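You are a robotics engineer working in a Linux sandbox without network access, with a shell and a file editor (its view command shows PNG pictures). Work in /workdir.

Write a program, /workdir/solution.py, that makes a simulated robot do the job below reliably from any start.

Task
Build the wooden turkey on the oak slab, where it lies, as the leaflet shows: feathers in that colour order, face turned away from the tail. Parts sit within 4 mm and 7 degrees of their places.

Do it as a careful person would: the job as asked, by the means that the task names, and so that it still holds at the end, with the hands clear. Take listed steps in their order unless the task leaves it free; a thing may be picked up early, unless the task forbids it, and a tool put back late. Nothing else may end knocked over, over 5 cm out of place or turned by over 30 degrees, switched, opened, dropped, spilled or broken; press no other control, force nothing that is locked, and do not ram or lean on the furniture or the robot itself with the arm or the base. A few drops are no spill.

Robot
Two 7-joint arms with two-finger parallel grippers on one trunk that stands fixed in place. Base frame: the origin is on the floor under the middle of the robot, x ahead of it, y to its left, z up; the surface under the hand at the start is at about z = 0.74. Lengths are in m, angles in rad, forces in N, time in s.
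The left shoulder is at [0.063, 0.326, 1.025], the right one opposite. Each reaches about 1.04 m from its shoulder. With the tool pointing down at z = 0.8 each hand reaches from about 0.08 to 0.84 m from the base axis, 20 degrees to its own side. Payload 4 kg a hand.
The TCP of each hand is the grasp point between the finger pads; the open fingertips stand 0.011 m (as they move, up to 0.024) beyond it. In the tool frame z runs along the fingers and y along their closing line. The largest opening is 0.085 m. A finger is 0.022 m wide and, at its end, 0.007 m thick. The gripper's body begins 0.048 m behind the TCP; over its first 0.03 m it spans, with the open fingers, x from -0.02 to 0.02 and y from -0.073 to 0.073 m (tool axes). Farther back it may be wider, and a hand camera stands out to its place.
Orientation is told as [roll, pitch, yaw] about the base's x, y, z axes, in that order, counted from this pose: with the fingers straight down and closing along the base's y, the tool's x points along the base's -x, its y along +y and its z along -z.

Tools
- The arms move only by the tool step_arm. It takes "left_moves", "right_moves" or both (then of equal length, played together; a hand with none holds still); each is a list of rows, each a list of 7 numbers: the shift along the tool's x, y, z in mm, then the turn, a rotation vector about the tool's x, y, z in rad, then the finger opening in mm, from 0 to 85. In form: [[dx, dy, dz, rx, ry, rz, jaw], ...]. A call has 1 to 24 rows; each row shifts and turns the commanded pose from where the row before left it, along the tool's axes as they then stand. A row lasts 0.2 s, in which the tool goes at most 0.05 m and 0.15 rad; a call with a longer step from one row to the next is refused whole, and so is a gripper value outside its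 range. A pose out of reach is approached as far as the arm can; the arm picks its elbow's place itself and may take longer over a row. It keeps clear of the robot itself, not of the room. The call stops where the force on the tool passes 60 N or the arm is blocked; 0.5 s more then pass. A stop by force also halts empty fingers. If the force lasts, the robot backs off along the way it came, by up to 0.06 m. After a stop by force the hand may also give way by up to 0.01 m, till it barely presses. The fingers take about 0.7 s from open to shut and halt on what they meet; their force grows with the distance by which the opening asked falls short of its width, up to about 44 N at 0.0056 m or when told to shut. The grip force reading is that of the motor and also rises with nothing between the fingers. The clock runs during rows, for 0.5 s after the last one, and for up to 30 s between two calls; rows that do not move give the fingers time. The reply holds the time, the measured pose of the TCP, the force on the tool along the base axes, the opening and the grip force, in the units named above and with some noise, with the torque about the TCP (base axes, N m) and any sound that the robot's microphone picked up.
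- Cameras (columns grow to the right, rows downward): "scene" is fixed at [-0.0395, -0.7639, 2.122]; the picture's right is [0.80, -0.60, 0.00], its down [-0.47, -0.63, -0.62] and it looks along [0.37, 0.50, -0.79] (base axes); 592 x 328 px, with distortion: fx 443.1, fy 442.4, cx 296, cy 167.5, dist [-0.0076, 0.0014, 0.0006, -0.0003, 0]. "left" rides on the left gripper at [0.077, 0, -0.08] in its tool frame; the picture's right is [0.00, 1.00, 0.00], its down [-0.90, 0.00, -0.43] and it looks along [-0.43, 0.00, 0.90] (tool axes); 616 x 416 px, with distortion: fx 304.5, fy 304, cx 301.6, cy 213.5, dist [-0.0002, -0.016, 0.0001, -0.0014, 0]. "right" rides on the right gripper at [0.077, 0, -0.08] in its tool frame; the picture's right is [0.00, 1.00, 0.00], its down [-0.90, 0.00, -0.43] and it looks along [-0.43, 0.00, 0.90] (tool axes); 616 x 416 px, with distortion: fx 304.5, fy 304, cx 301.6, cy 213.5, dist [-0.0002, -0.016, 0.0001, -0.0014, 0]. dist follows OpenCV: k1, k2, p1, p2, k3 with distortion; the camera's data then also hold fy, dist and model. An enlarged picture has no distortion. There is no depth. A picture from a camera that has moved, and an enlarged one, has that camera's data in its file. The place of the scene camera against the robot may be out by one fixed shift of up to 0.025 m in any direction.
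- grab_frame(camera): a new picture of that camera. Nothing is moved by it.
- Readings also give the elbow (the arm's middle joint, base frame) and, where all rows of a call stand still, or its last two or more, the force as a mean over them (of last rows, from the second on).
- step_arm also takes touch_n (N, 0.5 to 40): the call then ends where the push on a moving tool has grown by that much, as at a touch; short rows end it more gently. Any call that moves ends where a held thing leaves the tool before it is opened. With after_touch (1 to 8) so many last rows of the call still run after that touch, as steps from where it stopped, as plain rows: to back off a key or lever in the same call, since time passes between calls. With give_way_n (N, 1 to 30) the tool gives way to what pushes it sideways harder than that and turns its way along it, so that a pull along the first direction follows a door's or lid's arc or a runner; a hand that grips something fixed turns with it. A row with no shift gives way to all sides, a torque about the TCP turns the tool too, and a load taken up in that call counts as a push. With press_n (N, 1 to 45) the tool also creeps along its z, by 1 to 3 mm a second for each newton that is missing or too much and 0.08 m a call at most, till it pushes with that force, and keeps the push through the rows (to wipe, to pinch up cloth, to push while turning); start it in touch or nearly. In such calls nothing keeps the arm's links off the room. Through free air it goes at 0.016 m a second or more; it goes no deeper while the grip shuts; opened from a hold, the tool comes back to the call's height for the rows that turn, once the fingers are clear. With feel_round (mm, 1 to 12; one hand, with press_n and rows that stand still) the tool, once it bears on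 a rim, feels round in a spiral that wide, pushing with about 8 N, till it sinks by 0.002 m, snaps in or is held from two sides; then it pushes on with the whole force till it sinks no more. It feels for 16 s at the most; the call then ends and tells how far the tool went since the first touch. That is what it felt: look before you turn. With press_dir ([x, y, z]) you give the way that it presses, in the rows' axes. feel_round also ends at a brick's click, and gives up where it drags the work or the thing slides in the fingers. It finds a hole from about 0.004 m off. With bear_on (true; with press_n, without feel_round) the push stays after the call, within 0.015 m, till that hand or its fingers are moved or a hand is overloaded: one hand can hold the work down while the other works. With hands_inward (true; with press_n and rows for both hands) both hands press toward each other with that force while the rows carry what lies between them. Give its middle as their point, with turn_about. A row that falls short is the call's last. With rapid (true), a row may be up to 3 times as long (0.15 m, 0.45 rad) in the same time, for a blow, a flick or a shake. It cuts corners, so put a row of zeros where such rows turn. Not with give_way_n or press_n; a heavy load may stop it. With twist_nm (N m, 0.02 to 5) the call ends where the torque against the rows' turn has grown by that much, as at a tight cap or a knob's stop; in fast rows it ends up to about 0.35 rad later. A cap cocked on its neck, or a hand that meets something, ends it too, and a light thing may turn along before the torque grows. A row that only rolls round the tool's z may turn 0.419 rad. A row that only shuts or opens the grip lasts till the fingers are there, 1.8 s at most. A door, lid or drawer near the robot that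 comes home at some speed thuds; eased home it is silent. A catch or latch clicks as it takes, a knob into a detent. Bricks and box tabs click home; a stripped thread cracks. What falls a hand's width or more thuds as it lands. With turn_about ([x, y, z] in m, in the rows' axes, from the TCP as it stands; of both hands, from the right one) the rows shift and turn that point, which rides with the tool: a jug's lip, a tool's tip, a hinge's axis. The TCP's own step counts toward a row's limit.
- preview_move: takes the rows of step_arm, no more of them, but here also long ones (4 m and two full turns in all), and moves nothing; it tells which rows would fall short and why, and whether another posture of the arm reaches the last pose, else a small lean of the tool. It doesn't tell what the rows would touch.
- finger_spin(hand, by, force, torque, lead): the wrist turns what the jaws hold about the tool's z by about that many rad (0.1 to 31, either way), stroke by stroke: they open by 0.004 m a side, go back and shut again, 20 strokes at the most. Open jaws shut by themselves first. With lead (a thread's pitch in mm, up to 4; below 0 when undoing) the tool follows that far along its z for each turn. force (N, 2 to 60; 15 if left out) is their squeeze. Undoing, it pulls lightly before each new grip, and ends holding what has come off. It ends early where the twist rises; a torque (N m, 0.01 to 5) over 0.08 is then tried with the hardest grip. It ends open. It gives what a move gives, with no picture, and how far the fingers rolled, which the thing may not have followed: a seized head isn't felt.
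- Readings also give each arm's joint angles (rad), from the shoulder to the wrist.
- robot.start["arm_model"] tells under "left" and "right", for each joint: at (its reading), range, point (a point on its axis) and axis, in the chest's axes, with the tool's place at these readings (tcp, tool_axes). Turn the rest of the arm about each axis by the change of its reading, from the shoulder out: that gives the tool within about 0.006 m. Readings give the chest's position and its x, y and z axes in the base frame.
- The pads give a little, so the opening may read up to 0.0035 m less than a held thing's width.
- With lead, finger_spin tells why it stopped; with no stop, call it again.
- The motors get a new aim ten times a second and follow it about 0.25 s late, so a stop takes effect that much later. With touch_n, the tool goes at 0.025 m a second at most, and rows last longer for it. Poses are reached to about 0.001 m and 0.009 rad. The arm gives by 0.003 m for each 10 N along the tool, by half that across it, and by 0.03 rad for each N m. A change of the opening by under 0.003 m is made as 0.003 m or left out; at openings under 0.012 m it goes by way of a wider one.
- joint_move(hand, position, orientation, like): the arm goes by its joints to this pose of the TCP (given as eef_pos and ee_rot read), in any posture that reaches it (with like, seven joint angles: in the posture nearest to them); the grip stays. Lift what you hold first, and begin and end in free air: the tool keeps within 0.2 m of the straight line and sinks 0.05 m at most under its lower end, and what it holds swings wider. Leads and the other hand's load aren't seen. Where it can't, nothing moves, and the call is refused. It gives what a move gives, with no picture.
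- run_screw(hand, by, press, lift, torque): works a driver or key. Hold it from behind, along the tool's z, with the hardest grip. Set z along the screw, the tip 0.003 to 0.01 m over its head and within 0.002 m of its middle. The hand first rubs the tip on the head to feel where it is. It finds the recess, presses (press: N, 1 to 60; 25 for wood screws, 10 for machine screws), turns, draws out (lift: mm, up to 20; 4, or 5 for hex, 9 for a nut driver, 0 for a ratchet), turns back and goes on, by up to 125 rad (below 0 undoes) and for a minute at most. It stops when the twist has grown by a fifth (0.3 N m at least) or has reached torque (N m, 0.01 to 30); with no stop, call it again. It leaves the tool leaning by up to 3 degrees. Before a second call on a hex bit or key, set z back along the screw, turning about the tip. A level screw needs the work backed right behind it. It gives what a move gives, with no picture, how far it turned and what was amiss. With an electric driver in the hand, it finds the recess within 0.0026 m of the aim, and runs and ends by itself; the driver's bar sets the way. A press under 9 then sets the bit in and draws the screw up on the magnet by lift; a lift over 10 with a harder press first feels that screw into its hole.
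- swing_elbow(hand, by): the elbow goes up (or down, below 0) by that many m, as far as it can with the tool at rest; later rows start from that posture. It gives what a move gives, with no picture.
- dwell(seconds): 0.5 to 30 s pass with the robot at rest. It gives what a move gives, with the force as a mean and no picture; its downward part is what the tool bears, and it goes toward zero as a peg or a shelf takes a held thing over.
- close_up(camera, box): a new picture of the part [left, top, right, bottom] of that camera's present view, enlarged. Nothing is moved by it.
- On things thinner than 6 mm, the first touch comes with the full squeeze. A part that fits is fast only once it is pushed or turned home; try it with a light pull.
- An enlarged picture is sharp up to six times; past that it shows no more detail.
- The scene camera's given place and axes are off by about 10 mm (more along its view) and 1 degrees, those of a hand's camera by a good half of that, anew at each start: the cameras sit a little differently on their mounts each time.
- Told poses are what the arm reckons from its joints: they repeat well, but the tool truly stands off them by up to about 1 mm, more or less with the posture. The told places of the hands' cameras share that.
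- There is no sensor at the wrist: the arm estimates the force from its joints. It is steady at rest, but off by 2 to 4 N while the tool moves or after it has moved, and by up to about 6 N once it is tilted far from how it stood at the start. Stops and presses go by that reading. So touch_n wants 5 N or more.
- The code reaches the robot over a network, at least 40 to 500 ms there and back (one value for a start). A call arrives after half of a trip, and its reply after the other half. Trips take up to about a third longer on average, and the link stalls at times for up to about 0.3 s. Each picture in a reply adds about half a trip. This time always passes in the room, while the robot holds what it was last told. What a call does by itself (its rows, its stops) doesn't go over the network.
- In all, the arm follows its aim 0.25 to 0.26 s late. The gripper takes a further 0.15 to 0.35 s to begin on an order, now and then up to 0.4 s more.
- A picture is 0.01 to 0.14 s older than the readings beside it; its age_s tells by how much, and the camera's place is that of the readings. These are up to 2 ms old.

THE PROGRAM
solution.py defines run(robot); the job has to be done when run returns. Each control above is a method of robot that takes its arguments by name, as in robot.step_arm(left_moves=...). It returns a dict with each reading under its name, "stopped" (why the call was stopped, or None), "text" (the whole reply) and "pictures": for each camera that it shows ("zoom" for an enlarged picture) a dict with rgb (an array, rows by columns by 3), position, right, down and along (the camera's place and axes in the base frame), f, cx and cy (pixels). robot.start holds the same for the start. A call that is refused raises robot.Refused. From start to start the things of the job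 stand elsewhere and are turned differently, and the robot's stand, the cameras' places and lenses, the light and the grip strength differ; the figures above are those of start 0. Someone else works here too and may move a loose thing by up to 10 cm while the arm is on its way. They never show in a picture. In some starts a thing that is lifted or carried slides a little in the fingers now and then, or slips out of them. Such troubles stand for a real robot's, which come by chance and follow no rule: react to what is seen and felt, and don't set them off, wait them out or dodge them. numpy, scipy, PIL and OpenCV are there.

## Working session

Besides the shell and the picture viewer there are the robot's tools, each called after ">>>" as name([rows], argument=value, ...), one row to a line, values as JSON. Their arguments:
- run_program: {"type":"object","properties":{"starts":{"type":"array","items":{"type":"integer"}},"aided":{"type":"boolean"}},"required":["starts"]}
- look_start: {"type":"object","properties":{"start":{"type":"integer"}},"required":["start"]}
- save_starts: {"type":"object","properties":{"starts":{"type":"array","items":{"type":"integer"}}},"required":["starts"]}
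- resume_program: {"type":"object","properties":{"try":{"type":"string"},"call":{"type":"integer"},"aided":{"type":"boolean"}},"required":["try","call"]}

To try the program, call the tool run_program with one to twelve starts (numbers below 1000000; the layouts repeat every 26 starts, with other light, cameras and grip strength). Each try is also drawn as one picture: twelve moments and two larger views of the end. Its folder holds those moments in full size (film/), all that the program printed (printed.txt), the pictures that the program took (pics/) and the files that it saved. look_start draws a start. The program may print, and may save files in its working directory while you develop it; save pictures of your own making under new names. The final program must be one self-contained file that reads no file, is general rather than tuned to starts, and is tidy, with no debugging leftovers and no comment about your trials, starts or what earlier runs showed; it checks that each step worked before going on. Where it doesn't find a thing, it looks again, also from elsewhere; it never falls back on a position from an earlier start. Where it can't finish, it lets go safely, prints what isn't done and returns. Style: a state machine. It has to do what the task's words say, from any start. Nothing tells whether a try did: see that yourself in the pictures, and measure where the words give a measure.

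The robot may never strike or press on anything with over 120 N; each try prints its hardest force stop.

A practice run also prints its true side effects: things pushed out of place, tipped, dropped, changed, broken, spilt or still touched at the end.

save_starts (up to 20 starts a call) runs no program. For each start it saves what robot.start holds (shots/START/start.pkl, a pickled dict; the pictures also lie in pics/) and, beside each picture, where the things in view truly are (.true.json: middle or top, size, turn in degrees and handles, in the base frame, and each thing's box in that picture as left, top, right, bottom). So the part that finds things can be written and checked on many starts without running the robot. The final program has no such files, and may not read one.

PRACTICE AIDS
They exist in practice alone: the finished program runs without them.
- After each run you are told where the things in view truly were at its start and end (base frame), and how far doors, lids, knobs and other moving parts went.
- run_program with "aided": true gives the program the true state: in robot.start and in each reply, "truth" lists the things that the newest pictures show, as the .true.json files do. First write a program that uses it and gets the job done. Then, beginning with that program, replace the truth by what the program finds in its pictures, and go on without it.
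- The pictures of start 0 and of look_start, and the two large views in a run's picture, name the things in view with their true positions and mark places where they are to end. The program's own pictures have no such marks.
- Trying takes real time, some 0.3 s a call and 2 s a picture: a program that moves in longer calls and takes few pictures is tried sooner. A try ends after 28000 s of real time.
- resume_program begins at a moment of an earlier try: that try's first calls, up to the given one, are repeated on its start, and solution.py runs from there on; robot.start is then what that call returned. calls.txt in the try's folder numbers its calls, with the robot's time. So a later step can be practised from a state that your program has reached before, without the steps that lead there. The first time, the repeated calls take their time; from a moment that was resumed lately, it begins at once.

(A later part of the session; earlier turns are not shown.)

```bash
cd /workdir && cat src/80_machine.py
```

```text
# ---------------------------------------------------------------- the job

MOST_TROUBLES = 12
MOST_DECISIONS = 6
SEEN = 0.5
SIDEWAYS_FORCE = 6.5
HEAD_PLAY = 2.7
STRONG_LEAD, WEAK_LEAD = 3.0, 1.9
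# Where a hole is tried, in mm along and across the watching camera's line of sight, along which it judges worst.
TRIALS = np.array([(0, 0), (0, 0), (-0.8, 0), (0.8, 0), (-1.5, 0), (1.5, 0), (0, 0.7), (0, -0.7), (-0.9, 0.7),
                   (0.9, -0.7), (-0.9, -0.7), (0.9, 0.7)])
BOARD_GUESSES = sorted(product(range(-45, 46, 15), range(-30, 31, 15)), key=np.linalg.norm)
OVERVIEWS = [(70, -240), (-150, -200), (150, 0), (50, 250), (220, -300), (0, -480), (-150, 200), (220, 300), (0, 480),
             (-330, -180), (-330, 120), (-200, -480), (-200, 480)]


class State(Enum):
    SURVEY = auto()
    READ = auto()
    SORT = auto()
    CHOOSE = auto()
    LOCATE = auto()
    PICK = auto()
    DECIDE = auto()
    HAND_OVER = auto()
    CARRY = auto()
    AIM = auto()
    INSERT = auto()
    RELEASE = auto()
    INSPECT = auto()
    RECOVER = auto()
    PUT_DOWN = auto()
    CHECK_BOARD = auto()
    GIVE_UP = auto()
    DONE = auto()


def unlike(turns):
    """A preference for tool turns that, with the given ones, best reveal where the camera is mounted."""
    def prefer(tools, sights, share):
        every = np.concatenate([np.broadcast_to(turns, (len(tools),) + turns.shape), tools[:, None, :3, :3]], 1)
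        off = every - every.mean(1, keepdims=True)
        spread_of_turns = np.einsum("nkij,nkil->njl", off, off) + 0.05 * np.eye(3)
        return 6 * np.trace(np.linalg.inv(spread_of_turns), axis1=1, axis2=2) + 6 * (1 - share)
    return prefer


def across(eyes, target):
    """A preference for lines of sight that cross those from the given eyes."""
    earlier = [unit(target - eye) for eye in eyes]
    known = sum((np.eye(3) - np.outer(way, way) for way in earlier), 0.02 * np.eye(3))

    def prefer(tools, sights, share):
        total = known + share[:, None, None] * (np.eye(3) - sights[:, :, None] * sights[:, None, :])
        blur = np.sqrt(np.trace(np.linalg.inv(total), axis1=1, axis2=2))
        return (7 * blur if earlier else 0) + 12 * (1 - share)
    return prefer


def along(way, weight=18):
    """A preference for lines of sight near one direction."""
    return lambda tools, sights, share: weight * (1 - sights @ unit(way)) + 10 * (1 - share)


def square_to(sight, axis):
    """A preference for lines of sight at right angles both to another one and to an axis."""
    way = unit(np.cross(sight, axis))
    return lambda tools, sights, share: 30 * (1 - np.abs(sights @ way)) + 12 * (1 - share)


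def patch(frame, x, y, z):
    """Nine points that span x by y mm at a height in a frame."""
    return apply(frame, grid((-x / 2, 0, x / 2), (-y / 2, 0, y / 2), [z]) * MM)


def hold_doubt(arm, mm, degrees):
    """How a held part may have slid: mostly in the plane of the pads and round the closing line."""
    rocks = 1.5 + arm.grasp.cost
    return doubt((mm, 1.5, mm), (min(rocks, degrees), degrees, min(rocks, degrees)), inv(arm.hold))


class Builder:
    """The state machine. Each state is a method that returns the next state."""

    def __init__(self, robot):
        self.robot, self.world = robot, World(robot.start)
        self.rig = Rig(robot, self.world)
        self.part = self.way = None
        self.troubles, self.misses, self.decisions, self.inspections = Counter(), 0, 0, 0
        self.failed = None

    def run(self):
        state = State.SURVEY
        while state is not State.DONE:
            try:
                state = getattr(self, state.name.lower())()
            except Exception as trouble:
                state = self.troubled(state, trouble)
        if not self.world.parts:
            print("not done: the whole turkey")
        for part in self.world.parts:
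            if not part.seated:
                print(f"not done: the {part.name}")

    def troubled(self, state, trouble):
        """Notes what went wrong, so that the next try is made differently, and picks the next state."""
        print(f"{state.name.lower()}: {trouble}")
        self.troubles[self.part] += 1
        self.decisions = 0
        self.world.shunned += [arm.camera[:3, 3] for arm in self.world.arms]
        if self.way:
            self.world.mishaps.append((self.part, getattr(self.way, "take", self.way).grasp))
        if state is State.GIVE_UP:
            return State.DONE
        if state is not State.RECOVER:
            self.failed = state
        return State.RECOVER if self.troubles[self.part] < MOST_TROUBLES + 3 else State.GIVE_UP

    @property
    def holder(self):
        return next((arm for arm in self.world.arms if arm.load), None)

    def nearer(self, point):
        """The arms that hold nothing, the nearer to a point first."""
        arms = [arm for arm in self.world.arms if not arm.load]
        return sorted(arms, key=lambda arm: np.linalg.norm(arm.chain.shoulder - point))

    def look_at(self, points, prefer, **options):
        """Brings a free hand's camera to where it sees the points, and returns that arm."""
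        for arm in self.nearer(points.mean(0)):
            self.rig.keep_side(arm.other, points.mean(0), 0.25)
            if self.rig.take_viewpoint(arm, [points], prefer, **options):
                return arm
        raise OutOfSight("no place to look from")

    def from_front(self, side):
        """A preference for lines of sight onto the turkey's front, slanted so much to the left."""
        return along(self.world.slab.pose[:3, :3] @ (1, side, -0.9), 90)

    def find_board(self, views):
        """The board's rough pose, from the views and a picture of the whole scene."""
        scene = self.robot.grab_frame(camera="scene")["pictures"]["scene"]
        arms = [thing for arm in self.world.arms for thing in arm.things()]
        where = bluest_place([*views, View(scene, Frame(camera_pose(scene)), Frame(np.eye(4)), arms)])
        if where is None:
            raise Trouble("the board is not in sight")
        return where

    @staticmethod
    def place_board(views, where, least):
        """The board's exact pose: a fit, from guesses round the rough one, that every view of it bears out."""
        for x, y in BOARD_GUESSES:
            for view in views:
                view.told.pose, view.mount.pose = view.told.guess, view.mount.guess
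            both = Thing(BOARD_AND_SLAB, where @ shift(x, y), doubt((15, 15, 2), (0.05, 0.05, 2)))
            refine(views, [both], blurs=(14, 10, 7, 5, 3.5, 2.5, 1.7, 1.2, 0.8, 0.5))
            shares, counts = np.array([support([view], both, blur=0.8) for view in views]).T
            if shares[counts > counts.max() / 3].min(initial=1) > least and counts.any():
                return both.pose
        raise Trouble("the board is not where it seemed to be")

    def survey(self):
        """Finds the board and, from several views of it, how the hands' cameras sit."""
        world, rig = self.world, self.rig
        for arm in world.arms:
            arm.mount.put(np.eye(4), doubt(5, 0.6))
        views = [rig.snap(arm) for arm in world.arms]
        where = self.find_board(views)
        world.board, world.slab = Thing(BOARD, where), Thing(SLAB, where)
        world.leaflet = Thing(LEAFLET, where @ LEAFLET_PLACE)
        for arm in world.right, world.left:
            turns = [arm.pose[:3, :3]]
            for _ in range(3):
                rig.take_viewpoint(arm, [patch(where, 130, 170, 33)], unlike(np.array(turns)), lowest=40)
                turns.append(arm.pose[:3, :3])
                views.append(rig.snap(arm))
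            if arm is world.right:
                rig.park(arm)
        world.board.pose = world.slab.pose = self.place_board(views, where, 0.6)
        top = apply(world.board.pose, grid(np.arange(-95, 190, 15), np.arange(-370, 370, 15), [0.2]) * MM)
        for arm in world.arms:
            arm.mount.put(arm.mount.pose)
            tints = [view.tint(top, world.seen()) for view in views if view.mount is arm.mount]
            arm.blue = arm.blue + np.median([tint for tint in tints if tint is not None], axis=0)
        return State.READ

    def read(self):
        """Reads the order of the feathers' colours off the leaflet."""
        world, leaflet = self.world, self.world.leaflet
        face = leaflet.pose @ spin(EY, -90)
        arm = self.look_at(patch(face, 200, 300, 15), along(-face[:3, 2]), ranges=(0.42, 0.5))
        view = self.rig.snap(arm)
        leaflet.put(world.board.pose @ LEAFLET_PLACE, doubt((20, 25, 5), (1, 2, 3), spin(EY, -30)))
        refine([view], [leaflet], blurs=(18, 13, 9, 6, 4, 2.5, 1.5, 1))
        if support([view], leaflet, blur=1)[0] < 0.5:
            raise Trouble("the leaflet is not clearly seen")
        view = self.rig.zoom(arm, apply(leaflet.pose, PRINTED_FEATHERS[3]), 90 * MM)
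        refine([view], [leaflet], blurs=(4, 3, 2, 1, 0.6))
        dots = PRINTED_FEATHERS[:, None] + grid([0], range(-2, 3), range(-2, 3)) * MM
        trials = apply(leaflet.pose, dots + grid([0], range(-4, 5), range(-4, 5))[:, None, None] * MM)
        if not view.shows(trials.reshape(-1, 3), ()).all():
            raise Trouble("the leaflet's feathers are hidden")
        colours = view.colours_at(trials)
        tints = np.median(colours[colours[..., 2].mean((1, 2)).argmin()], axis=1)
        world.parts = parts_in_order(world.slab, name_feathers(tints))
        return State.SORT

    def sort(self):
        """Takes the racks' contents for granted until each is picked, and tells the feathers by colour."""
        world, board = self.world, self.world.board.pose
        racked = [Thing(FEATHER.shape, board @ place) for place in FEATHER_RACK]
        arm = self.look_at(patch(board @ shift(5, 260), 120, 180, 80), along(board[:3, :3] @ (1, 0, -1.2)),
                           ranges=(0.3, 0.38), lowest=46)
        view = self.rig.snap(arm)
        tints = [view.tint(apply(feather.pose, FEATHER.shape.core), racked[:i] + racked[i + 1:])
                 for i, feather in enumerate(racked)]
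        if any(tint is None for tint in tints):
            raise Trouble("a feather is hidden")
        places = [*zip(name_feathers(tints), FEATHER_RACK), ("tail", TAIL_RACK), *(("wing", r) for r in WING_RACK)]
        for colour, place in places:
            part = next(part for part in world.parts if part.colour == colour and not part.known)
            part.put(board @ place)
            part.known = True
        return State.CHOOSE

    def choose(self):
        self.way, self.decisions = None, 0
        if not all(part.known for part in self.world.parts):
            return State.LOCATE
        self.part = next((part for part in self.world.parts if not part.seated), None)
        return State.PICK if self.part else State.INSPECT

    def locate(self):
        """Searches the table for the parts whose places are not known, first where they were last."""
        world = self.world
        lost = [part for part in world.parts if not part.known and part.pose[:3, 3].any()]
        for part in lost:
            if part is self.part and (part.misfit()[0] < 90 * MM or self.troubles[part] > 2):
                seats = [part.goal @ shift(z=share * part.kind.travel) for share in (0, 0.5, 1)]
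                self.examine(part, apply(part.goal, part.shape.centre), [*seats, part.pose])
        missing = [part for part in world.parts if not part.known]
        if not missing:
            return State.CHOOSE
        places = [world.ground(part.centre[None])[0] for part in lost if not part.known]
        places += [apply(world.board.pose, np.array([x, y, 0]) * MM) for x, y in OVERVIEWS]
        leads, tried = [], []

        def follow_up(least, count):
            for score, part, centre in sorted(leads, key=lambda lead: -lead[0]):
                taken = [other.centre for other in missing if other.known] + [at for p, at in tried if p is part]
                fresh = not part.known and all(np.linalg.norm(centre - at) > 35 * MM for at in taken)
                if score > least and fresh and count:
                    tried.append((part, centre))
                    with suppress(OutOfSight):
                        self.examine(part, centre)
                    count -= 1
            return all(part.known for part in missing)

        for i, place in enumerate(places):
            with suppress(OutOfSight):
                leads += self.overlook(place, [part for part in missing if not part.known])
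            if follow_up(STRONG_LEAD, len(missing) + 1) or (i % 3 == 2 and follow_up(WEAK_LEAD, 2)):
                return State.CHOOSE
        if follow_up(0, 6):
            return State.CHOOSE
        raise Trouble("not found: " + ", ".join(part.name for part in missing if not part.known))

    def overlook(self, place, parts):
        """Looks down on a place. Gives a score, the part and its centre for each spot at which one may be."""
        world, leads = self.world, []
        arm = self.look_at(patch(pose(at=place), 160, 200, 45), along(-EZ), ranges=(0.34, 0.44), lowest=46)
        evidence = Evidence(self.rig.snap(arm), world.seen(), [world.stand()])
        for part, spot in product(parts, evidence.spots(world)):
            scores, poses = search([evidence], part, part.kind.resting, spot, (0, 14))
            leads.append((scores[0], part, apply(poses[0], part.shape.centre)))
        return leads

    def examine(self, part, centre, hunches=()):
        """Looks closely at a place, from two or three sides, and notes the part if it is there."""
        world, views = self.world, []
        points = centre + 12 * MM * all_ways(20) + 6 * MM * EZ
        for side in (-0.7, 0.7, 0):
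            prefer = self.from_front(side) if hunches else across([view.camera[:3, 3] for view in views], centre)
            arm = self.look_at(points, prefer, lowest=33)
            views.append(self.rig.zoom(arm, centre, part.shape.radius + 35 * MM))
            if len(views) > 1:
                where, share = identify(views, world, part, world.ground(centre[None])[0], hunches)
                found = Part(part.name, part.kind, part.colour, part.host, np.eye(4))
                found.put(where)
                rivals = [other for other in world.parts if other.kind is part.kind and not other.known]
                if share < 0.5 or not fits_colour(views, found, world.seen(), rivals):
                    return
                if share > (0.76 if len(views) == 2 else 0.62):
                    part.put(where)
                    part.judge(True)
                    if not part.seated:
                        world.settle(part)
                    return

    def pick(self):
        """Takes the next part, after a last look at it from just behind the grasp."""
        world, rig, part = self.world, self.rig, self.part
        holds = world.picks(part)
        part.known = bool(holds)
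        way = self.way = world.plan(part, holds)[0]
        arm, planned = way.arm, part.pose
< truncated lines 307-330 >
... arm, part = self.rig, way.arm, self.part
        rig.move(arm, [tool @ shift(z=-40)], 0.5)
        if rig.glide(arm, [tool @ shift(z=-6)], 0.12, touch_n=12):
            raise Trouble(f"the fingers met something on the way to the {part.name}")
        rig.steer(arm, tool, 0.1)
        rig.grip(arm, 0)
        if not max(way.grasp.width - 6, 2.5) < arm.opening < way.grasp.width + 4:
            raise Trouble(f"the fingers shut to {arm.opening:.1f} mm on the {part.name}")
        arm.load, arm.grasp, arm.hold = part, way.grasp, inv(arm.pose) @ part.pose

    def see_hold(self, arm, views, *hosts):
        """Fits the held part and any host to the pictures; gives the shares of them that these bear out."""
        world, part = self.world, arm.load
        holds = squared(part, arm.hold, arm.opening)
        first = arm.hold if gap(arm.hold, holds[0])[1] < 3 * DEG and hosts else holds[0]
        part.put(arm.pose @ first, hold_doubt(arm, 3, 5) if len(views) > 1 else hold_doubt(arm, 2, 3))
        guesses = (guess for hold in holds[:2] for guess in slides(views, world, part, arm.pose, hold))
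        shares = fit(views, [part, *hosts], world.seen(), guesses=guesses, odds=1.2)
        arm.hold = inv(arm.pose) @ part.pose if shares[0] > SEEN else first
        part.pose = arm.pose @ arm.hold
        return shares

    def look_from(self, arms, target, radius):
        """Enlarged pictures by the arms' cameras. The first is taken as true, since its arm is to move."""
        views = [self.rig.zoom(arm, target, radius) for arm in arms]
        for view, trust in zip(views, (None, doubt(2, 0.15))):
            view.told.put(view.told.guess, trust)
        return views

    def decide(self):
        """Sees how the part sits in the hand, and chooses between seating it and handing it over."""
        arm, part = self.holder, self.part
        self.decisions += 1
        if self.decisions > MOST_DECISIONS:
            raise Trouble(f"the {part.name} gets no nearer to its place")
        self.see_hold(arm, self.look_from([arm], part.centre, part.shape.radius + 12 * MM))
        grasp = Grasp(inv(arm.hold), arm.grasp.width, arm.grasp.cost)
        self.way = self.world.plan(part, [Way(arm, grasp, arm.pose[None], arm.joints[None], 0, 0)])[1]
        return State.HAND_OVER if isinstance(self.way, Meeting) else State.CARRY

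    def hand_over(self):
        rig, part, give, take = self.rig, self.part, self.way.give, self.way.take
        giver, taker = give.arm, take.arm
        rig.make_room(give)
        rig.travel(giver, give.joints[0], give.path[0])
        rig.grip(taker, take.opening)
        rig.travel(taker, take.joints[0], take.path[0])
        if self.see_hold(giver, self.look_from((taker, giver), part.centre, part.shape.radius + 20 * MM))[0] < SEEN:
            raise Trouble(f"the {part.name} is not clearly seen in the hand")
        tool = part.pose @ take.grasp.tool
        if gap(tool, take.path[1])[0] > 7 * MM or gap(tool, take.path[1])[1] > 7 * DEG:
            return State.DECIDE
        self.take(take, tool)
        giver.load = None
        rig.grip(giver, give.opening)
        rig.move(giver, [giver.aim @ shift(z=-STANDOFF)], 0.3)
        return State.DECIDE

    def carry(self):
        """Brings the part over its place, and the other hand's camera to where it sees the joint."""
        rig, way, part = self.rig, self.way, self.part
        arm = way.arm
        rig.make_room(way)
        rig.travel(arm, way.joints[2], way.path[2])
        self.misses = 0
        entry, near = part.goal @ shift(z=part.kind.travel), self.tool_for(APPROACH / 2)
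        screens = [Thing(part.shape, near @ arm.hold), Thing(hand(arm.opening).shape, near)]
        skin = apply(screens[0].pose, part.shape.skin)
        groups = [apply(entry, np.c_[ring(5, 7, 12), np.ones(13)] * MM), skin[part.shape.skin[:, 2] < 12 * MM], skin]
        prefer = square_to((entry - arm.camera)[:3, 3], entry[:3, 2])
        if not rig.take_viewpoint(arm.other, groups, prefer, keep_clear=way.swept(), screens=screens):
            rig.park(arm.other)
            raise Trouble(f"no place from which to watch the {part.name}")
        return State.AIM

    def see_joint(self, arm):
        """Fits the part and its host to both hands' pictures; gives the shares that these bear out."""
        world, part, host = self.world, self.part, self.part.host
        middle = (part.centre + 2 * apply(part.goal, part.kind.travel * MM * EZ)) / 3
        views = self.look_from((arm, arm.other), middle, 70 * MM)
        if host is world.slab:
            host.put(host.pose, doubt(2, 0.1))
        else:
            host.put(host.pose if host.misfit()[0] < 6 * MM else host.goal, doubt(2, 1))
        if arm.load:
            shares = self.see_hold(arm, views, host)
        else:
            fit(views, [host], world.seen())
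            part.put(part.goal, doubt((0.3, 0.3, 2), 3, shift(z=part.kind.travel / 2)))
            shares = fit(views, [part, host], world.seen())
        part.pose = part.kind.alike(part.pose, part.goal)
        if arm.load:
            arm.hold = inv(arm.pose) @ part.pose
        return shares

    def tool_for(self, height, aside=(0, 0)):
        """The holder's pose that has the part's tip so many mm before its hole."""
        return self.part.goal @ shift(*aside, self.part.kind.travel + height) @ inv(self.holder.hold)

    def tip_error(self):
        """The part's tip in mm from the mouth of its hole, in the hole's axes."""
        return (inv(self.part.goal) @ self.part.pose)[:3, 3] / MM - self.part.kind.travel * EZ

    def aim(self):
        """Lines the part up with its hole, in steps, looking anew at each."""
        rig, arm, part = self.rig, self.holder, self.part
        for height in (9, 4, 4, 4):
            shares = self.see_joint(arm)
            if min(shares) < SEEN or shares[0] < 0.65 - 0.04 * self.troubles[part]:
                raise Trouble(f"the {part.name} and its place are not clearly seen")
            off, tilt = gap(self.tool_for(self.tip_error()[2]), arm.pose)
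            if off > 12 * MM or tilt > 8 * DEG:
                rig.move(arm, [pose(at=part.goal[:3, 2] * max(APPROACH - self.tip_error()[2], 0) * MM) @ arm.aim])
                return State.DECIDE
            if self.tip_error()[2] < 7 and np.hypot(*self.tip_error()[:2]) < 2.5 and tilt < 1.5 * DEG:
                break
            rig.steer(arm, self.tool_for(max(height, self.tip_error()[2] - 4)), 0.3)
            rig.steer(arm, self.tool_for(height), 0.15)
        return State.INSERT

    def creep(self, arm, place):
        """Brings the tip to a place near its hole, in small steps since the joints stick and slip."""
        for allowed in np.linspace(0.35, 0.75, 10):
            off = self.tip_error() - place
            if np.hypot(*off[:2]) < allowed and abs(off[2]) < 1.3:
                return
            self.rig.glide(arm, [pose(at=-0.6 * MM * self.part.goal[:3, :3] @ off) @ arm.aim], 0.05)

    def push(self, arm, depth, speed, **options):
        """Moves the held part along the line of its hole, aiming its tip at a depth in mm."""
        way = -(self.tip_error()[2] + depth) * MM * self.part.goal[:3, 2]
        return self.rig.glide(arm, [pose(at=way) @ arm.aim], speed, **options)

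    def insert(self):
        """Tries the hole with a short push; if the tip goes in, pushes the part home and looks."""
        arm, part = self.holder, self.part
        x, y = unit((inv(part.goal) @ arm.other.camera)[:2, 3])
        aside = TRIALS[self.misses] @ [(x, y), (-y, x)]
        self.rig.steer(arm, self.tool_for(2.5, aside), 0.05)
        self.creep(arm, (*aside, 1.6))
        free, axis, travel = arm.force, part.goal[:3, 2], part.kind.travel
        hardest = SIDEWAYS_FORCE / max(np.hypot(*axis[:2]), 0.4)
        self.push(arm, 4.5, 0.03)
        for _ in range(4 if self.tip_error()[2] < -2.2 else 0):
            self.push(arm, travel + 1.5, 0.06, touch_n=hardest)
            self.see_joint(arm)
            blocked = (arm.force - free) @ axis > hardest
            if self.tip_error()[2] + travel < (2.5 if blocked else 1.0) and part.misfit()[1] < 5 * DEG:
                return State.RELEASE
            if blocked:
                break
        self.misses += 1
        self.rig.glide(arm, [pose(at=(6 - self.tip_error()[2]) * MM * axis) @ arm.pose], 0.1)
        if self.misses == len(TRIALS):
            raise Trouble(f"the {part.name} does not go in")
        return State.AIM

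    def release(self):
        """Lets go, backs off and checks that the part stays; the hat first rights the head, should that nod."""
        rig, arm, part, host = self.rig, self.holder, self.part, self.part.host
        rig.glide(arm, [arm.pose], 0.05)
        if part.kind is HAT and host.pose[:3, 2] @ host.goal[:3, 0] < -1 * DEG:
            self.creep(arm, self.tip_error() + HEAD_PLAY * EX)
            host.pose = host.goal
        arm.load = None
        rig.grip(arm, self.way.opening)
        rig.move(arm, [arm.aim @ shift(z=-STANDOFF)], 0.25)
        part.judge(self.see_joint(arm)[0] > SEEN)
        if not part.seated:
            raise Trouble(f"the {part.name} is not in its place")
        self.world.start_afresh()
        return State.CHOOSE

    def inspect(self):
        """Looks the whole turkey over from two sides, and takes the hands away if all is well."""
        world, rig, views = self.world, self.rig, []
        self.part, self.inspections = None, self.inspections + 1
        middle = apply(world.slab.pose, np.array([0, 0, 0.12]))
        for side in (-0.7, 0.7):
            arm = self.look_at(middle + 0.05 * all_ways(20), self.from_front(side), ranges=(0.32, 0.38))
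            views.append(rig.zoom(arm, middle, 135 * MM))
        for thing in [world.slab, *world.parts]:
            thing.put(thing.pose, doubt(1, 0.1) if thing is world.slab else doubt(1.5, 1.5))
        shares = fit(views, [world.slab, *world.parts], world.seen(), (1.2, 2.5))[1:]
        for part, share in zip(world.parts, shares):
            part.judge(share > 0.3)
        loose = [part for part in world.parts if not part.seated]
        if loose and self.inspections < 3 and not any(part.seated and part.host in loose for part in world.parts):
            return State.CHOOSE
        for arm in world.arms:
            rig.park(arm)
        return State.DONE

    def recover(self):
        """Gets both hands clear of what they are near, and goes on from where that leaves things."""
        count = self.troubles[self.part]
        for arm in sorted(self.world.arms, key=lambda arm: arm.load is not None):
            self.back_off(arm)
        if self.holder:
            return State.PUT_DOWN if count >= MOST_TROUBLES or count % 5 == 0 else State.DECIDE
        if count >= MOST_TROUBLES:
            return State.GIVE_UP
        if self.failed in (State.SURVEY, State.READ, State.SORT):
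            for arm in self.world.arms:
                self.rig.park(arm)
            return self.failed
        return State.CHECK_BOARD

    def back_off(self, arm):
        """Draws a held part clear, or else lets go of it; draws an empty hand back."""
        world, rig, part = self.world, self.rig, arm.load
        arm.aim = arm.pose
        if part:
            if distance(apply(part.pose, part.shape.skin), world.things(part), FAR).min() > 8 * MM:
                return
            if not rig.glide(arm, [lift_of(part) @ arm.aim], 0.2, touch_n=25):
                return
            arm.load, part.known = None, False
        if arm.jaw == 0:
            rig.grip(arm, arm.opening + 10)
        near = world.things() + arm.other.things() + [part for part in world.parts if not part.known]
        if world.board and hand_room(arm.pose, arm.opening, near) < 12 * MM:
            rig.glide(arm, [arm.aim @ shift(z=-STANDOFF)], 0.25, touch_n=25)
            if self.part and not self.holder and not self.part.seated:
                self.part.known = False

    def put_down(self):
        """Lowers the held part onto a free spot and lets go of it."""
        world, rig, arm, part = self.world, self.rig, self.holder, self.holder.load
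        spots = world.ground(apply(world.board.pose, grid((-160, 140), range(-400, 401, 50), [0]) * MM))
        free = distance(spots + 35 * MM * EZ, [world.stand(), world.slab,
                                               *(p for p in world.parts if p.known and p is not part)], 0.12)
        tools = pose(TOOL_DOWN) @ ALL_ROUND[::3]
        lowest = np.minimum(apply(tools @ arm.hold, part.shape.corners)[..., 2].min(1), -25 * MM)
        tools = pose(at=spots[:, None] + np.outer(40 * MM - lowest, EZ)) @ tools
        joints, cost = arm.chain.follow(tools.reshape(-1, 1, 4, 4), arm.joints)
        cost = cost - 150 * np.repeat(free, tools.shape[1])
        rig.park(arm.other)
        for i in np.argsort(cost)[:6]:
            if np.isfinite(cost[i]) and world.route(arm, joints[i, 0], tools.reshape(-1, 4, 4)[i]):
                rig.travel(arm, joints[i, 0], tools.reshape(-1, 4, 4)[i])
                break
        self.let_go(arm)
        return State.RECOVER

    def let_go(self, arm):
        """Lowers a hand until it or its load touches something, and opens it there."""
        part, arm.load = arm.load, None
        part.known = False
        drop = arm.pose[2, 3] - self.world.ground(arm.pose[None, :3, 3])[0, 2] - 25 * MM
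        self.rig.glide(arm, [pose(at=-drop * EZ) @ arm.aim], 0.1, touch_n=6)
        part.pose = arm.pose @ arm.hold
        self.rig.grip(arm, arm.opening + 25)
        self.rig.glide(arm, [arm.aim @ shift(z=-STANDOFF)], 0.25, touch_n=25)

    def check_board(self):
        """Sees whether the board or the slab has been moved, and moves what stands on them along."""
        world, rig = self.world, self.rig
        board, slab = world.board.pose, world.slab.pose
        arm = self.look_at(patch(slab @ shift(-30), 110, 200, 33), along(-EZ), ranges=(0.36, 0.44), lowest=46)
        views = [rig.snap(arm)]
        views[0].told.put(views[0].told.guess)
        for thing in world.board, world.slab:
            thing.put(thing.pose, doubt((10, 10, 0.3), (0.05, 0.05, 2)))
        if min(fit(views, [world.board, world.slab], world.seen(), (1.5, 4, 10))) < 0.5:
            world.board.put(board)
            world.slab.put(slab)
            world.board.pose = world.slab.pose = self.place_board(views, self.find_board(views), 0.45)
        for part in world.parts:
            if part.seated:
                part.pose = world.slab.pose @ inv(slab) @ part.pose
            elif BOARD.solids[0].heights(apply(inv(board), part.centre) * (1, 1, 0)).max() < MM:
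                part.pose = world.board.pose @ inv(board) @ part.pose
        return State.CHOOSE

    def give_up(self):
        if self.holder:
            self.let_go(self.holder)
        for arm in self.world.arms:
            self.rig.park(arm)
        return State.DONE


def run(robot):
    Builder(robot).run()
```

```bash
cd /workdir && cat dev/why.py; cd dev; time ../py why.py 024_start117 354 378 401
```

```text
from lib import *
d=sys.argv[1]
for c in map(int,sys.argv[2:]):
    w,V,S=replay(d,c,'HAND_OVER'); p=w.parts[S['part']]; arm=next(a for a in w.arms if a.load)
    g=Grasp(inv(arm.hold),arm.grasp.width,arm.grasp.cost); things=w.things(p)
    print(c,arm.side,'grasp',g.tool[:3,3]/MM,g.tool[:3,2],'planned',arm.grasp.tool[:3,3]/MM, 'dev',tw(inv(arm.grasp.tool)@g.tool))
    for name,gg in (('held',g),('ideal',arm.grasp)):
      for turn in p.kind.turns:
        tool=p.goal@turn@gg.tool; out=pose(at=p.goal[:3,2]*(p.kind.travel+APPROACH)*MM)
        path=np.array([[tool@shift(z=-STANDOFF),tool,out@tool]]); j,cost=arm.chain.follow(path[:,::-1],arm.joints)
        print('   ',name,'ik',cost,'room',hand_room(path[0],gg.width,things,w.clutter())/MM, 'open',hand_room(backed(tool,0,18,36,55),gg.width+14,things)/MM,'link',link_room(arm,j[0],things)/MM,j[0,1])
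354 right grasp [-6.52  4.32 71.09] [-0.   -0.25 -0.97] planned [-7.    5.04 71.81] dev [-0.48 -0.51  0.88 -0.3   0.2  -0.13]
    held ik [3.57] room [3.69 1.33 0.93] open [1.33 1.17 1.44 3.69] link [51.3  54.98 52.36] [0.72 1.06 0.   0.82 0.19 1.43 2.38]
    held ik [1.57] room [ 0.82 -8.76 -0.8 ] open [-8.76 -7.47 -1.7   0.82] link [78.23 73.72 81.97] [ 0.49  0.85  0.    1.29 -0.29  0.9  -0.32]
    ideal ik [3.56] room [4.65 2.23 1.7 ] open [2.23 2.14 2.34 4.65] link [50.91 54.55 51.93] [0.72 1.06 0.   0.82 0.2  1.44 2.38]
    ideal ik [1.57] room [ 1.73 -8.22 -0.  ] open [-8.22 -7.56 -0.78  1.73] link [78.84 74.38 82.64] [ 0.48  0.85  0.    1.29 -0.3   0.9  -0.31]
378 right grasp [-6.89 -0.95 73.16] [-0.01  0.01 -1.  ] planned [-7.    0.   72.47] dev [-0.11 -0.95 -0.69 -0.45  0.36 -0.19]
    held ik [2.69] room [0.78 0.38 1.13] open [0.38 0.73 0.74 0.78] link [56.81 52.45 56.92] [ 0.61  0.91  0.    1.12 -0.01  1.11  2.54]
    held ik [2.7] room [-0.89 -8.77 -0.54] open [-8.77 -8.67 -1.44 -0.89] link [54.34 54.83 54.23] [ 0.61  0.94  0.    1.06  0.01  1.15 -0.61]
    ideal ik [2.68] room [1.74 1.78 1.74] open [1.78 1.67 1.75 1.74] link [55.86 51.45 55.86] [ 0.62  0.91  0.    1.12 -0.    1.11  2.52]
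    ideal ik [2.68] room [-0.02 -8.88 -0.02] open [-8.88 -8.51 -2.62 -0.02] link [55.2  55.43 55.2 ] [ 0.6   0.94  0.    1.06 -0.    1.15 -0.61]
401 right grasp [-6.44 -1.7  73.69] [-0.   -0.01 -1.  ] planned [-7.    0.   72.47] dev [-0.56 -1.7  -1.22  0.84  0.23 -0.04]
    held ik [3.23] room [0.61 1.19 0.84] open [1.19 0.57 0.6  0.61] link [55.03 51.85 54.78] [0.62 0.92 0.   1.1  0.01 1.14 2.52]
    held ik [2.97] room [-1.   -8.62 -0.78] open [-8.62 -8.49 -1.65 -1.  ] link [56.2  54.7  56.45] [ 0.6   0.93  0.    1.07 -0.01  1.13 -0.6 ]
    ideal ik [3.24] room [1.74 1.78 1.74] open [1.78 1.67 1.75 1.74] link [55.86 51.45 55.86] [ 0.62  0.91  0.    1.12 -0.    1.11  2.52]
    ideal ik [2.98] room [-0.02 -8.88 -0.02] open [-8.88 -8.51 -2.62 -0.02] link [55.2  55.43 55.2 ] [ 0.6   0.94  0.    1.06 -0.    1.15 -0.61]
real	0m1.303s
user	0m1.180s
sys	0m0.113s
```

```bash
cd /workdir && cat src/20_kit.py | sed -n 1,215p; sed -n 1,60p src/40_arm.py
```

```text
# ---------------------------------------------------------------- the gripper and the kit
# Sizes are in mm. A part's origin is the tip of its tenon (or the mouth of its hole), with z
# along its length and x across its thickness. The board's origin lies under the slab's middle.

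WIDEST = 85


def fingertip(opening):
    """How far the fingertips stand beyond the TCP."""
    return np.sqrt(57.15 ** 2 - (opening / 2 - 4.9) ** 2) - 32


class Hand:
    """The gripper's shape at one opening, and points on it with the room that each should keep."""

    def __init__(self, opening):
        half, tip = opening / 2, fingertip(opening)
        out, back = np.interp(opening, (5, 36, 85), (64, 68, 71)), np.interp(opening, (5, 36, 85), (65, 73, 90))
        pad = [(half, tip), (half + 6.5, tip), (half + 6.5, tip - 37.5), (half, tip - 37.5)]
        backing = [(half + 6, tip - 6), (half + 11, tip - 6), (half + 13, tip - 12), (half + 13, tip - 40),
                   (half + 6, tip - 40)]
        knuckle = [(half + 2, tip - 38), (half + 13, tip - 37), (half + 28, tip - 43), (half + 33, tip - 52),
                   (half + 2, tip - 52)]
        outer = [(half + 14, tip - 44), (half + 26, tip - 46), (out - 2, 8 - back), (out, -back - 6), (30, -104),
                 (20, -90)]
        inner = np.vstack([ring(6.5, count=8) + joint for joint in ((12.7, -76.5), (half + 7.8, tip - 44.5))])

        def pair(width, outline):
            return [prism(width, [(side * y, z) for y, z in outline]) for side in (-1, 1)]

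        front = pair(22, pad) + pair(16, backing)
        middle = pair(28, knuckle) + pair(29, outer) + pair(39, inner) + [plate(40, [(22, -48), (43, -80), (38, -100)])]
        rear = [turned([(38, -90), (38, -170), (46, -180), (46, -355)], count=12), box((-56, -30), 34, (-122, -83)),
                box((62, 101), 28, (-117, -80)), box((35, 82), 92, (-174, -128)), box((35, 82), 20, (-135, -105))]
        self.jaws, self.shape = Shape(front + middle), Shape(front + middle + rear)
        skins = [Shape(solids).skin for solids in (front, middle, rear)]
        self.front, self.rear = np.vstack(skins[:2]), skins[2]
        self.margins = np.repeat([0, 1.5 * MM], [len(skin) for skin in skins[:2]])


@lru_cache(maxsize=None)
def hand_at(opening):
    return Hand(opening)


def hand(opening):
    return hand_at(min(int(round(opening)), WIDEST))


@dataclass(eq=False)
class Grasp:
    tool: np.ndarray
    width: float
    cost: float


def grasps_round(closing, point, width, depths, cost=0.0, lean=0, angles=range(-165, 181, 15)):
    """Grasps from all round a closing line through point, the fingertips going depths beyond it."""
    above = pose(np.column_stack([np.cross(EZ, closing), closing, -EZ]))
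    last = shift(z=-16) @ spin(EX, lean) @ shift(z=16 - fingertip(width))
    return [Grasp(shift(*point) @ spin(closing, angle) @ above @ shift(z=depth) @ last,
                  width, cost + abs(angle) / 90 + 2 * i)
            for angle in angles for i, depth in enumerate(depths)]


def on_rim(turn):
    """A grasp just over the middle of the body's disc, which is wider than the hand opens; turn is round its axis."""
    about = shift(z=53) @ spin(EX, turn) @ shift(z=-53)
    return Grasp(about @ grasps_round(EY, (-7, 0, 61), 84, (0,), angles=[0])[0].tool, 84, 2 + abs(turn) / 45)


FLIP = spin(EZ, [0, 180])
ALL_ROUND = spin(EZ, np.arange(0, 360, 15))


@dataclass(eq=False)
class Kind:
    """What is known of one sort of part.

    travel is how deep it goes into its host, and turns are the turns that leave it the same.
    """
    shape: Shape
    travel: float
    turns: np.ndarray
    all_grasps: list

    @cached_property
    def grasps(self):
        """The grasps in which only the pads touch the part."""
        part = [Thing(self.shape, np.eye(4))]
        return [g for g in self.all_grasps
                if distance(apply(g.tool, hand(g.width + 4).front), part, 5 * MM).min() > 0.1 * MM]

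    def alike(self, where, to):
        """Of the poses that leave a part just as it is at where, the one that is turned most like to."""
        turn = (inv(where) @ to)[:3, :3]
        step = 360 / len(self.turns) if len(self.turns) < 3 else 0.01
        angle = np.arctan2(turn[1, 0] - turn[0, 1], turn[0, 0] + turn[1, 1]) / DEG
        return where @ spin(EZ, step * np.round(angle / step))

    def lying(self, ups):
        """The distinct turns of the part in which one of the given directions in it points up."""
        kept = np.zeros((0, 3))
        for up in ups:
            if not (kept @ (self.turns[:, :3, :3] @ up).T > np.cos(13 * DEG)).any():
                kept = np.vstack([kept, up])
        return (spin(EZ, np.arange(0, 360, 12))[:, None] @ inv(facing(kept))).reshape(-1, 4, 4)

    @cached_property
    def resting(self):
        return self.lying([EZ, *self.shape.rests])

    @cached_property
    def leaning(self):
        return self.lying(all_ways(110))


def slot(centre, radius, degrees, length):
    """The frame of the mouth of a slot in the rim of a disc."""
    return shift(z=centre) @ spin(EX, -degrees) @ shift(z=np.sqrt(radius ** 2 - length ** 2 / 4))


def vein(start, end):
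    return on_faces(6, [(-0.8, start), (-0.8, end), (0.8, end), (0.8, start)])


TAIL_MORTISE, BODY_MORTISE, SLAB_PEG = shift(40, 0, 32), shift(-22, 0, 32), shift(-28, -74, 46)
FEATHER_SLOTS = [slot(56.7, 60, 20 * i, 10.8) for i in range(-3, 4)]
WING_SLOTS = [slot(53, 43, side * 65, 10.8) for side in (-1, 1)]
HEAD_SLOT, HEAD_PEG = slot(53, 43, 0, 16.8), shift(z=85.6)

TAIL = Kind(
    Shape([plate(20, arc(60, 56.7, 90, 18) + [(45, 17)]), box(14, 60, (0, 17))],
          [mouth(s, 6.8, 10.8) for s in FEATHER_SLOTS]),
    17, FLIP,
    [g for lean in (0, -2, 2, -4, 4) for g in grasps_round(EX, (0, 0, 56.7), 20, (-28,), 2 * abs(lean), lean)]
    + grasps_round(EY, (0, 0, 3), 60, (8,), 4))
FEATHER = Kind(
    Shape([plate(6, [(5, 36), (10.3, 50), (13.9, 60), (16.1, 68), (17.5, 75), (18, 82), (17.5, 89), (15.4, 96),
                     (12.1, 102), (8.3, 107), (0, 112)]), box(6, 10, (0, 36))], vein(29, 100)),
    19, FLIP,
    grasps_round(EX, (0, 0, 82), 6, (16, 4)) + grasps_round(EX, (0, 0, 48), 6, (10,), 1.5)
    + grasps_round(EX, (0, 0, 95), 6, (8,), 4) + grasps_round(EY, (0, 0, 82), 36, (12, 1.5), 3)
    + grasps_round(EY, (0, 0, 16), 10, (1.5,), 4))
WING = Kind(
    Shape([plate(6, [(5, 22), (10.5, 27), (14.2, 32), (16.7, 38), (17.8, 44), (17.8, 50), (16.8, 56), (14.9, 62),
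                     (12.3, 68), (8.8, 74), (4.2, 79), (0, 82)]), box(6, 10, (0, 22))], vein(29, 69)),
    18.5, FLIP,
    grasps_round(EX, (0, 0, 52), 6, (14, 3)) + grasps_round(EX, (0, 0, 66), 6, (6,), 5)
    + grasps_round(EX, (0, 0, 24), 6, (9,), 1.5) + grasps_round(EY, (0, 0, 47), 36, (12, 1.5), 3)
    + grasps_round(EY, (0, 0, 9), 10, (1.5,), 4))
BODY = Kind(
    Shape([plate(36, arc(43, 53, 146.85, 24)), box(20, 26, (0, 17))],
          [mouth(HEAD_SLOT, 6.8, 16.8)] + [mouth(s, 6.8, 10.8) for s in WING_SLOTS]
          + on_faces(36, ring(23.7) + (0, 46.2))),
    17, FLIP,
    grasps_round(EX, (0, 0, 53), 36, (-4, -18)) + grasps_round(EY, (0, 0, 4), 26, (9,), 3)
    + [on_rim(turn) for turn in range(-45, 46, 15)])
HEAD = Kind(
    Shape([plate(16, arc(20.6, 55.4, 150, 15)[3:]), plate(16, [(9, 20), (10.4, 37.6), (10.4, 40)]), box(6, 16, (0, 20)),
           turned([(4, 73.3), (4, 84.6), (3, 85.6)], count=16),
           Solid([(-8, -6, 55.2), (-8, 6, 55.2), (-8, 0, 46.5), (-21.5, 0, 49)]),
           turned([(1.5, 28), (4.1, 33), (1.3, 49)], (-10.9, -5.4), 10)],
          [([(-8, y + side * 8, z + 61.4) for y, z in ring(5, count=12)], -EX) for side in (-1, 1)]),
    18.5, FLIP[:1],
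    [Grasp(turn @ g.tool, g.width, g.cost) for turn in FLIP for g in
     grasps_round(EX, (0, 0, 65), 16, (8,)) + grasps_round(EY, (0, 0, 55.4), 41, (11, 5), 1.5)
     + grasps_round(EY, (0, 0, 22), 20, (8, 2), 3)
     + grasps_round(EX, (0, 0, 8), 6, (7,), 3)])
HAT = Kind(
    Shape([turned([(21, 0), (21, 3.8)], count=32), turned([(14.3, 3.8), (12.4, 27.5)], count=32)]),
    12, ALL_ROUND, grasps_round(EY, (0, 0, 18), 28, (10, 6)))
PUMPKIN = Kind(
    Shape([turned([(12.6, 0), (17.7, 5), (19.7, 15), (16.8, 25), (14.8, 28)]),
           turned([(3.4, 28), (3, 40)], count=12)]),
    13.4, ALL_ROUND, grasps_round(EY, (0, 0, 16), 40, (10, 5)))

# The blocks on the board: middle and size. Parts stand in them at the given places.
BLOCKS = [(-50, -310, 28, 50, 16), (-50, -190, 50, 70, 18), (55, -267.5, 28, 115, 16), (160, -260, 40, 120, 18),
          (-55, 230, 28, 160, 16), (65, 260, 28, 220, 16)]
TAIL_RACK = shift(160, -260, 1)
WING_RACK = [shift(55, -300), shift(55, -235)]
FEATHER_RACK = [shift(-55, y) for y in (170, 230, 290)] + [shift(65, y) for y in (170, 230, 290, 350)]
BOARD = Shape([box((-105, 195), 760, (-8, 0))]
              + [box((x - a / 2, x + a / 2), (y - b / 2, y + b / 2), (0, h)) for x, y, a, b, h in BLOCKS],
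              [mouth(shift(-50, -310, 16), 6.8, 16.8), mouth(shift(-50, -190, 18), 20.8, 26.8)], 4)
STOPPERS = Shape([turned([(12, 0), (12, 16)], at, 8) for at in product((-63, 63), (-84, 84))])
SLAB = Shape([Solid([(x, y, z) for x, y in ring(85, 115, 48) for z in (0, 32)]),
              turned([(4, 32), (4, 45), (3, 46)], SLAB_PEG[:2, 3] / MM, 16)],
             [mouth(TAIL_MORTISE, 14.8, 60.8), mouth(BODY_MORTISE, 20.8, 26.8)], 2)
BOARD_AND_SLAB = Shape(BOARD.solids + SLAB.solids, BOARD.marks + SLAB.marks, 4)
LEAFLET = Shape([box((0, 0.5), 427, 304)],
                [([(0, -203, z), (0, 203, z)], -EX) for z in (120, 31.5, -56.5, -144)]
                + [([(0, y, 120), (0, y, -56.5 if abs(y) == 101.5 else -144)], -EX)
                   for y in (-203, -101.5, 0, 101.5, 203)], 6)
PRINTED_FEATHERS = np.array([(0, -79.4, 70.4), (0, -72.3, 79.7), (0, -62.9, 86.3), (0, -51.9, 89.6), (0, -41.5, 88.5),
                             (0, -32.7, 84.7), (0, -24.4, 76.4)]) * MM
LEAFLET_PLACE = shift(310, -10, 124) @ spin(EY, 30)
LEAFLET_STAND = Shape([Solid([(x, y, z) for y in (-216, 216) for x, z in ((-3, -153), (-3, 155), (140, -70))])])
ROOM = Shape([box((-1000, 600), 3000, (-300, -8)), box((430, 800), 3000, (-8, 1200)),
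              box((230, 430), 3000, (500, 1200)), box((-1000, 430), (775, 1200), (-8, 1200))])
CLUTTER = Shape([box((-400, 430), sides, (-8, 95)) for sides in ((-1500, -460), (460, 1500))])
LOW_SPACE = Shape([box(2400, 3000, (-600, 120))])
TRUNK = Shape([box((-300, 80), 240, (700, 1900))])
TABLE_TOP, BOARD_THICKNESS = 0.74, 8 * MM

# Colours as (log red/green, log green/blue, log brightness), less those of the blue board.
COLOURS = {"red": (1.12, 0.34, -0.49), "orange": (0.79, 0.92, -0.3), "yellow": (0.43, 1.27, -0.05),
           "green": (-0.05, 0.82, -0.48), "tail": (0.56, 0.71, -0.12), "body": (0.54, 0.45, -0.22),
           "wing": (0.62, 0.58, -0.61), "head": (0.52, 0.66, 0.05), "hat": (0.23, 0.14, -1.13),
           "pumpkin": (0.8, 1.1, 0.06)}
FEATHER_COLOURS = ("red", "red", "orange", "orange", "yellow", "yellow", "green")
TABLE_COLOUR, PAPER_COLOUR = (0.36, 0.46, 0.32), (0.22, 0.27, 0.3)


# ---------------------------------------------------------------- the arms

TOOL_DOWN = np.diag([-1.0, 1.0, -1.0])
JOINT_SPARE = np.array([0.15, 0.15, 0.15, 0.14, 0.15, 0.12, 0.15])
LINK_RADIUS, ELBOW_ROOM = 52 * MM, 150 * MM
LINKS = [Shape([turned([(LINK_RADIUS / MM, -50), (LINK_RADIUS / MM, length + 50)], count=10)]) for length in (421, 314)]


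class Chain:
    """An arm's kinematics, for many postures at once."""

    def __init__(self, start, side):
        model = start["arm_model"][side]
        chest = pose(np.array(start["chest axes"]).T, start["chest position"])
        self.zero, self.limits = np.array(model["at"]), np.array(model["range"])
        self.points = apply(chest, np.array(model["point"]))
        self.axes = unit(np.array(model["axis"])) @ chest[:3, :3].T
        self.tool = chest @ pose(np.array(model["tool_axes"]).T, model["tcp"])
        self.wrist = apply(inv(self.tool), self.points[5])
        self.shoulder = np.r_[self.points[0, :2], self.points[1, 2]]
        self.upper, self.fore = (np.linalg.norm(self.points[i + 2] - self.points[i]) for i in (1, 3))
        self.dead_ends = []

    def forward(self, joints):
        """The tool's poses and the joints' points and axes."""
        carry, points, axes = np.eye(4), [], []
        for i, (point, axis) in enumerate(zip(self.points, self.axes)):
            turn = Rotation.from_rotvec(np.outer(joints[:, i] - self.zero[i], axis)).as_matrix()
            carry = carry @ pose(turn, point - turn @ point)
            points.append(carry[:, :3, :3] @ point + carry[:, :3, 3])
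            axes.append(carry[:, :3, :3] @ axis)
        return carry @ self.tool, np.stack(points, 1), np.stack(axes, 1)

    def solve(self, tools):
        """The two postures, elbow up and wrist bent either way, for each tool pose; and their strain.

        The strain grows near the joints' limits and is infinite where the pose cannot be had.
        """
        flat = tools.reshape(-1, 4, 4)
        wrists = flat[:, :3, :3] @ self.wrist + flat[:, :3, 3]
        aim, joints, miss = wrists - self.shoulder, np.zeros((len(flat), 7)), 0
        for _ in range(4):
            aim = aim + miss
            bend = ((aim ** 2).sum(1) - self.upper ** 2 - self.fore ** 2) / (2 * self.upper * self.fore)
            bend = np.arccos(np.clip(bend, -1, 1))
            joints[:, 0], joints[:, 3] = np.arctan2(aim[:, 1], aim[:, 0]) * np.sign(self.axes[0, 2]), bend
            joints[:, 1] = (np.arctan2(np.hypot(aim[:, 0], aim[:, 1]), aim[:, 2])
                            - np.arctan2(self.fore * np.sin(bend), self.upper + self.fore * np.cos(bend)))
            straight, points, axes = self.forward(joints)
            miss = wrists - points[:, 5]
        basis = np.stack([np.cross(axes[:, 5], axes[:, 4]), axes[:, 5], axes[:, 4]], -1)
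        turn = basis.swapaxes(1, 2) @ flat[:, :3, :3] @ straight[:, :3, :3].swapaxes(1, 2) @ basis
        cramped = np.maximum(ELBOW_ROOM - TRUNK.distance(points[:, 3], 1.0), 0) / (10 * MM)
        joints[:, 4] = np.arctan2(turn[:, 1, 2], turn[:, 0, 2])
        joints[:, 5] = np.arccos(np.clip(turn[:, 2, 2], -1, 1))
        joints[:, 6] = np.arctan2(turn[:, 2, 1], -turn[:, 2, 0]) * np.sign((axes[:, 4] * axes[:, 6]).sum(1))
        joints = np.stack([joints, joints * (1, 1, 1, 1, 1, -1, 1) + (0, 0, 0, 0, np.pi, 0, np.pi)], 1)
        joints = (joints + np.pi) % (2 * np.pi) - np.pi
        spare = np.minimum(joints - self.limits[:, 0], self.limits[:, 1] - joints) - JOINT_SPARE
        strain = (3 * np.maximum(0.25 - spare, 0)).sum(-1) + 8 * np.maximum(0.4 - np.abs(joints[..., 5]), 0)
```

```bash
cd /workdir && sed -n 298,335p src/80_machine.py; cat dev/sim.py | head -60
```

```text
                    return

    def pick(self):
        """Takes the next part, after a last look at it from just behind the grasp."""
        world, rig, part = self.world, self.rig, self.part
        holds = world.picks(part)
        part.known = bool(holds)
        way = self.way = world.plan(part, holds)[0]
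        arm, planned = way.arm, part.pose
        rig.make_room(way)
        rig.grip(arm, way.opening)
        rig.travel(arm, way.joints[0], way.path[0])
        views = self.look_from([arm], part.centre, part.shape.radius + 12 * MM)
        upright, foot = planned[2, 2] > 0.99, shift(z=8)
        part.put(planned, doubt(2, 2.5, foot) if upright else doubt(2, 1.5, pose(at=part.shape.centre)))
        leans = [planned @ foot @ spin(EY, angle) @ inv(foot) for angle in (-3, 3) if upright]
        share = fit(views, [part], world.seen(), (1.5, 3), leans)[0]
        if share < (0.55 if fits_colour(views, part, world.seen(part)) else 0.8):
            part.known = False
            raise Trouble(f"the {part.name} is not where it was")
        if upright:
            part.pose = pose(at=(part.pose @ foot)[:3, 3]) @ plumb(part.pose) @ inv(foot)
        else:
            world.settle(part)
        self.take(way, part.pose @ inv(planned) @ way.path[1] @ shift(z=0 if upright else 1.5))
        stopped = rig.glide(arm, [lift_of(part) @ arm.aim], 0.25)
        if stopped:
            raise Trouble(f"the {part.name} does not come free: {stopped}")
        return State.DECIDE

    def take(self, way, tool):
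        """Goes in to a grasp and shuts the hand on the part."""
        rig, arm, part = self.rig, way.arm, self.part
        rig.move(arm, [tool @ shift(z=-40)], 0.5)
        if rig.glide(arm, [tool @ shift(z=-6)], 0.12, touch_n=12):
            raise Trouble(f"the fingers met something on the way to the {part.name}")
        rig.steer(arm, tool, 0.1)
        rig.grip(arm, 0)
"""dry run of the machine on the kinematic stand-in with perfect perception"""
import lib,sys
from fake import *
lib.refine=lambda *a,**k:None; lib.support=lambda *a,**k:(0.9,100); lib.fits_colour=lambda *a:True
lib.View=lambda p,told,*a:type('V',(),dict(told=told))
def dry(d,verbose=1,edit=None,only=None):
    s=int(d.split('start')[1]); S=[m for k,m in marks(d) if m['parts'] and all(p[3] for p in m['parts'])][0]; R=Fake(start_of(s%26)); b=Builder(R); w=b.world; restore(w,S)
    for a in w.arms: a.aim=a.pose; a.jaw=85.
    if edit: edit(w)
    take=b.take
    def tk(way,tool): R.arms[way.arm.side].width=way.grasp.width; take(way,tool); log.append(f"{way.arm.side[0].upper()}w{way.grasp.width}z{way.grasp.tool[2,3]/MM:.0f}c{way.grasp.cost:.1f}t{np.degrees(np.arccos(min(1,-tool[2,2]))):.0f}")
    b.take=tk; st=State.CHOOSE; log=[]; t0=time.time(); last=None; tl=0
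    def flush():
        if log and verbose: print(f'  {last.name}:',*log,f'{R.t-tl:.0f}s')
    while st not in(State.DONE,State.INSPECT):
        try:
            if st is State.INSERT: a=b.holder; b.rig.move(a,[b.tool_for(-b.part.kind.travel)]); st=State.RELEASE; log.append(f"-> t{np.degrees(np.arccos(min(1,-a.pose[2,2]))):.0f} watch{unit(b.part.pose[:3,3]-a.other.camera[:3,3]).round(1)}")
            if st is State.PICK and only and not any(k in b.part.name for k in only): b.part.pose=b.part.goal; b.part.seated=True; st=State.CHOOSE
            st=getattr(b,st.name.lower())()
        except Trouble as e:
            log.append(f'TROUBLE {st.name} {e}'); b.part.pose=b.part.goal; b.part.seated=b.part.known=True
            for a in w.arms: a.load=None; R.arms[a.side].width=0
            st=State.CHOOSE
        if b.part is not last: flush(); log=[]; last=b.part; tl=R.t
        if len(log)>8: log.append('LOOP'); flush(); return
    print(d,'sim',round(R.t),'joint moves',R.jm,'cpu',round(time.time()-t0))
if __name__=='__main__':
    for d in sys.argv[1].split(','): dry(d,only=sys.argv[2].split(',') if len(sys.argv)>2 else None)
```

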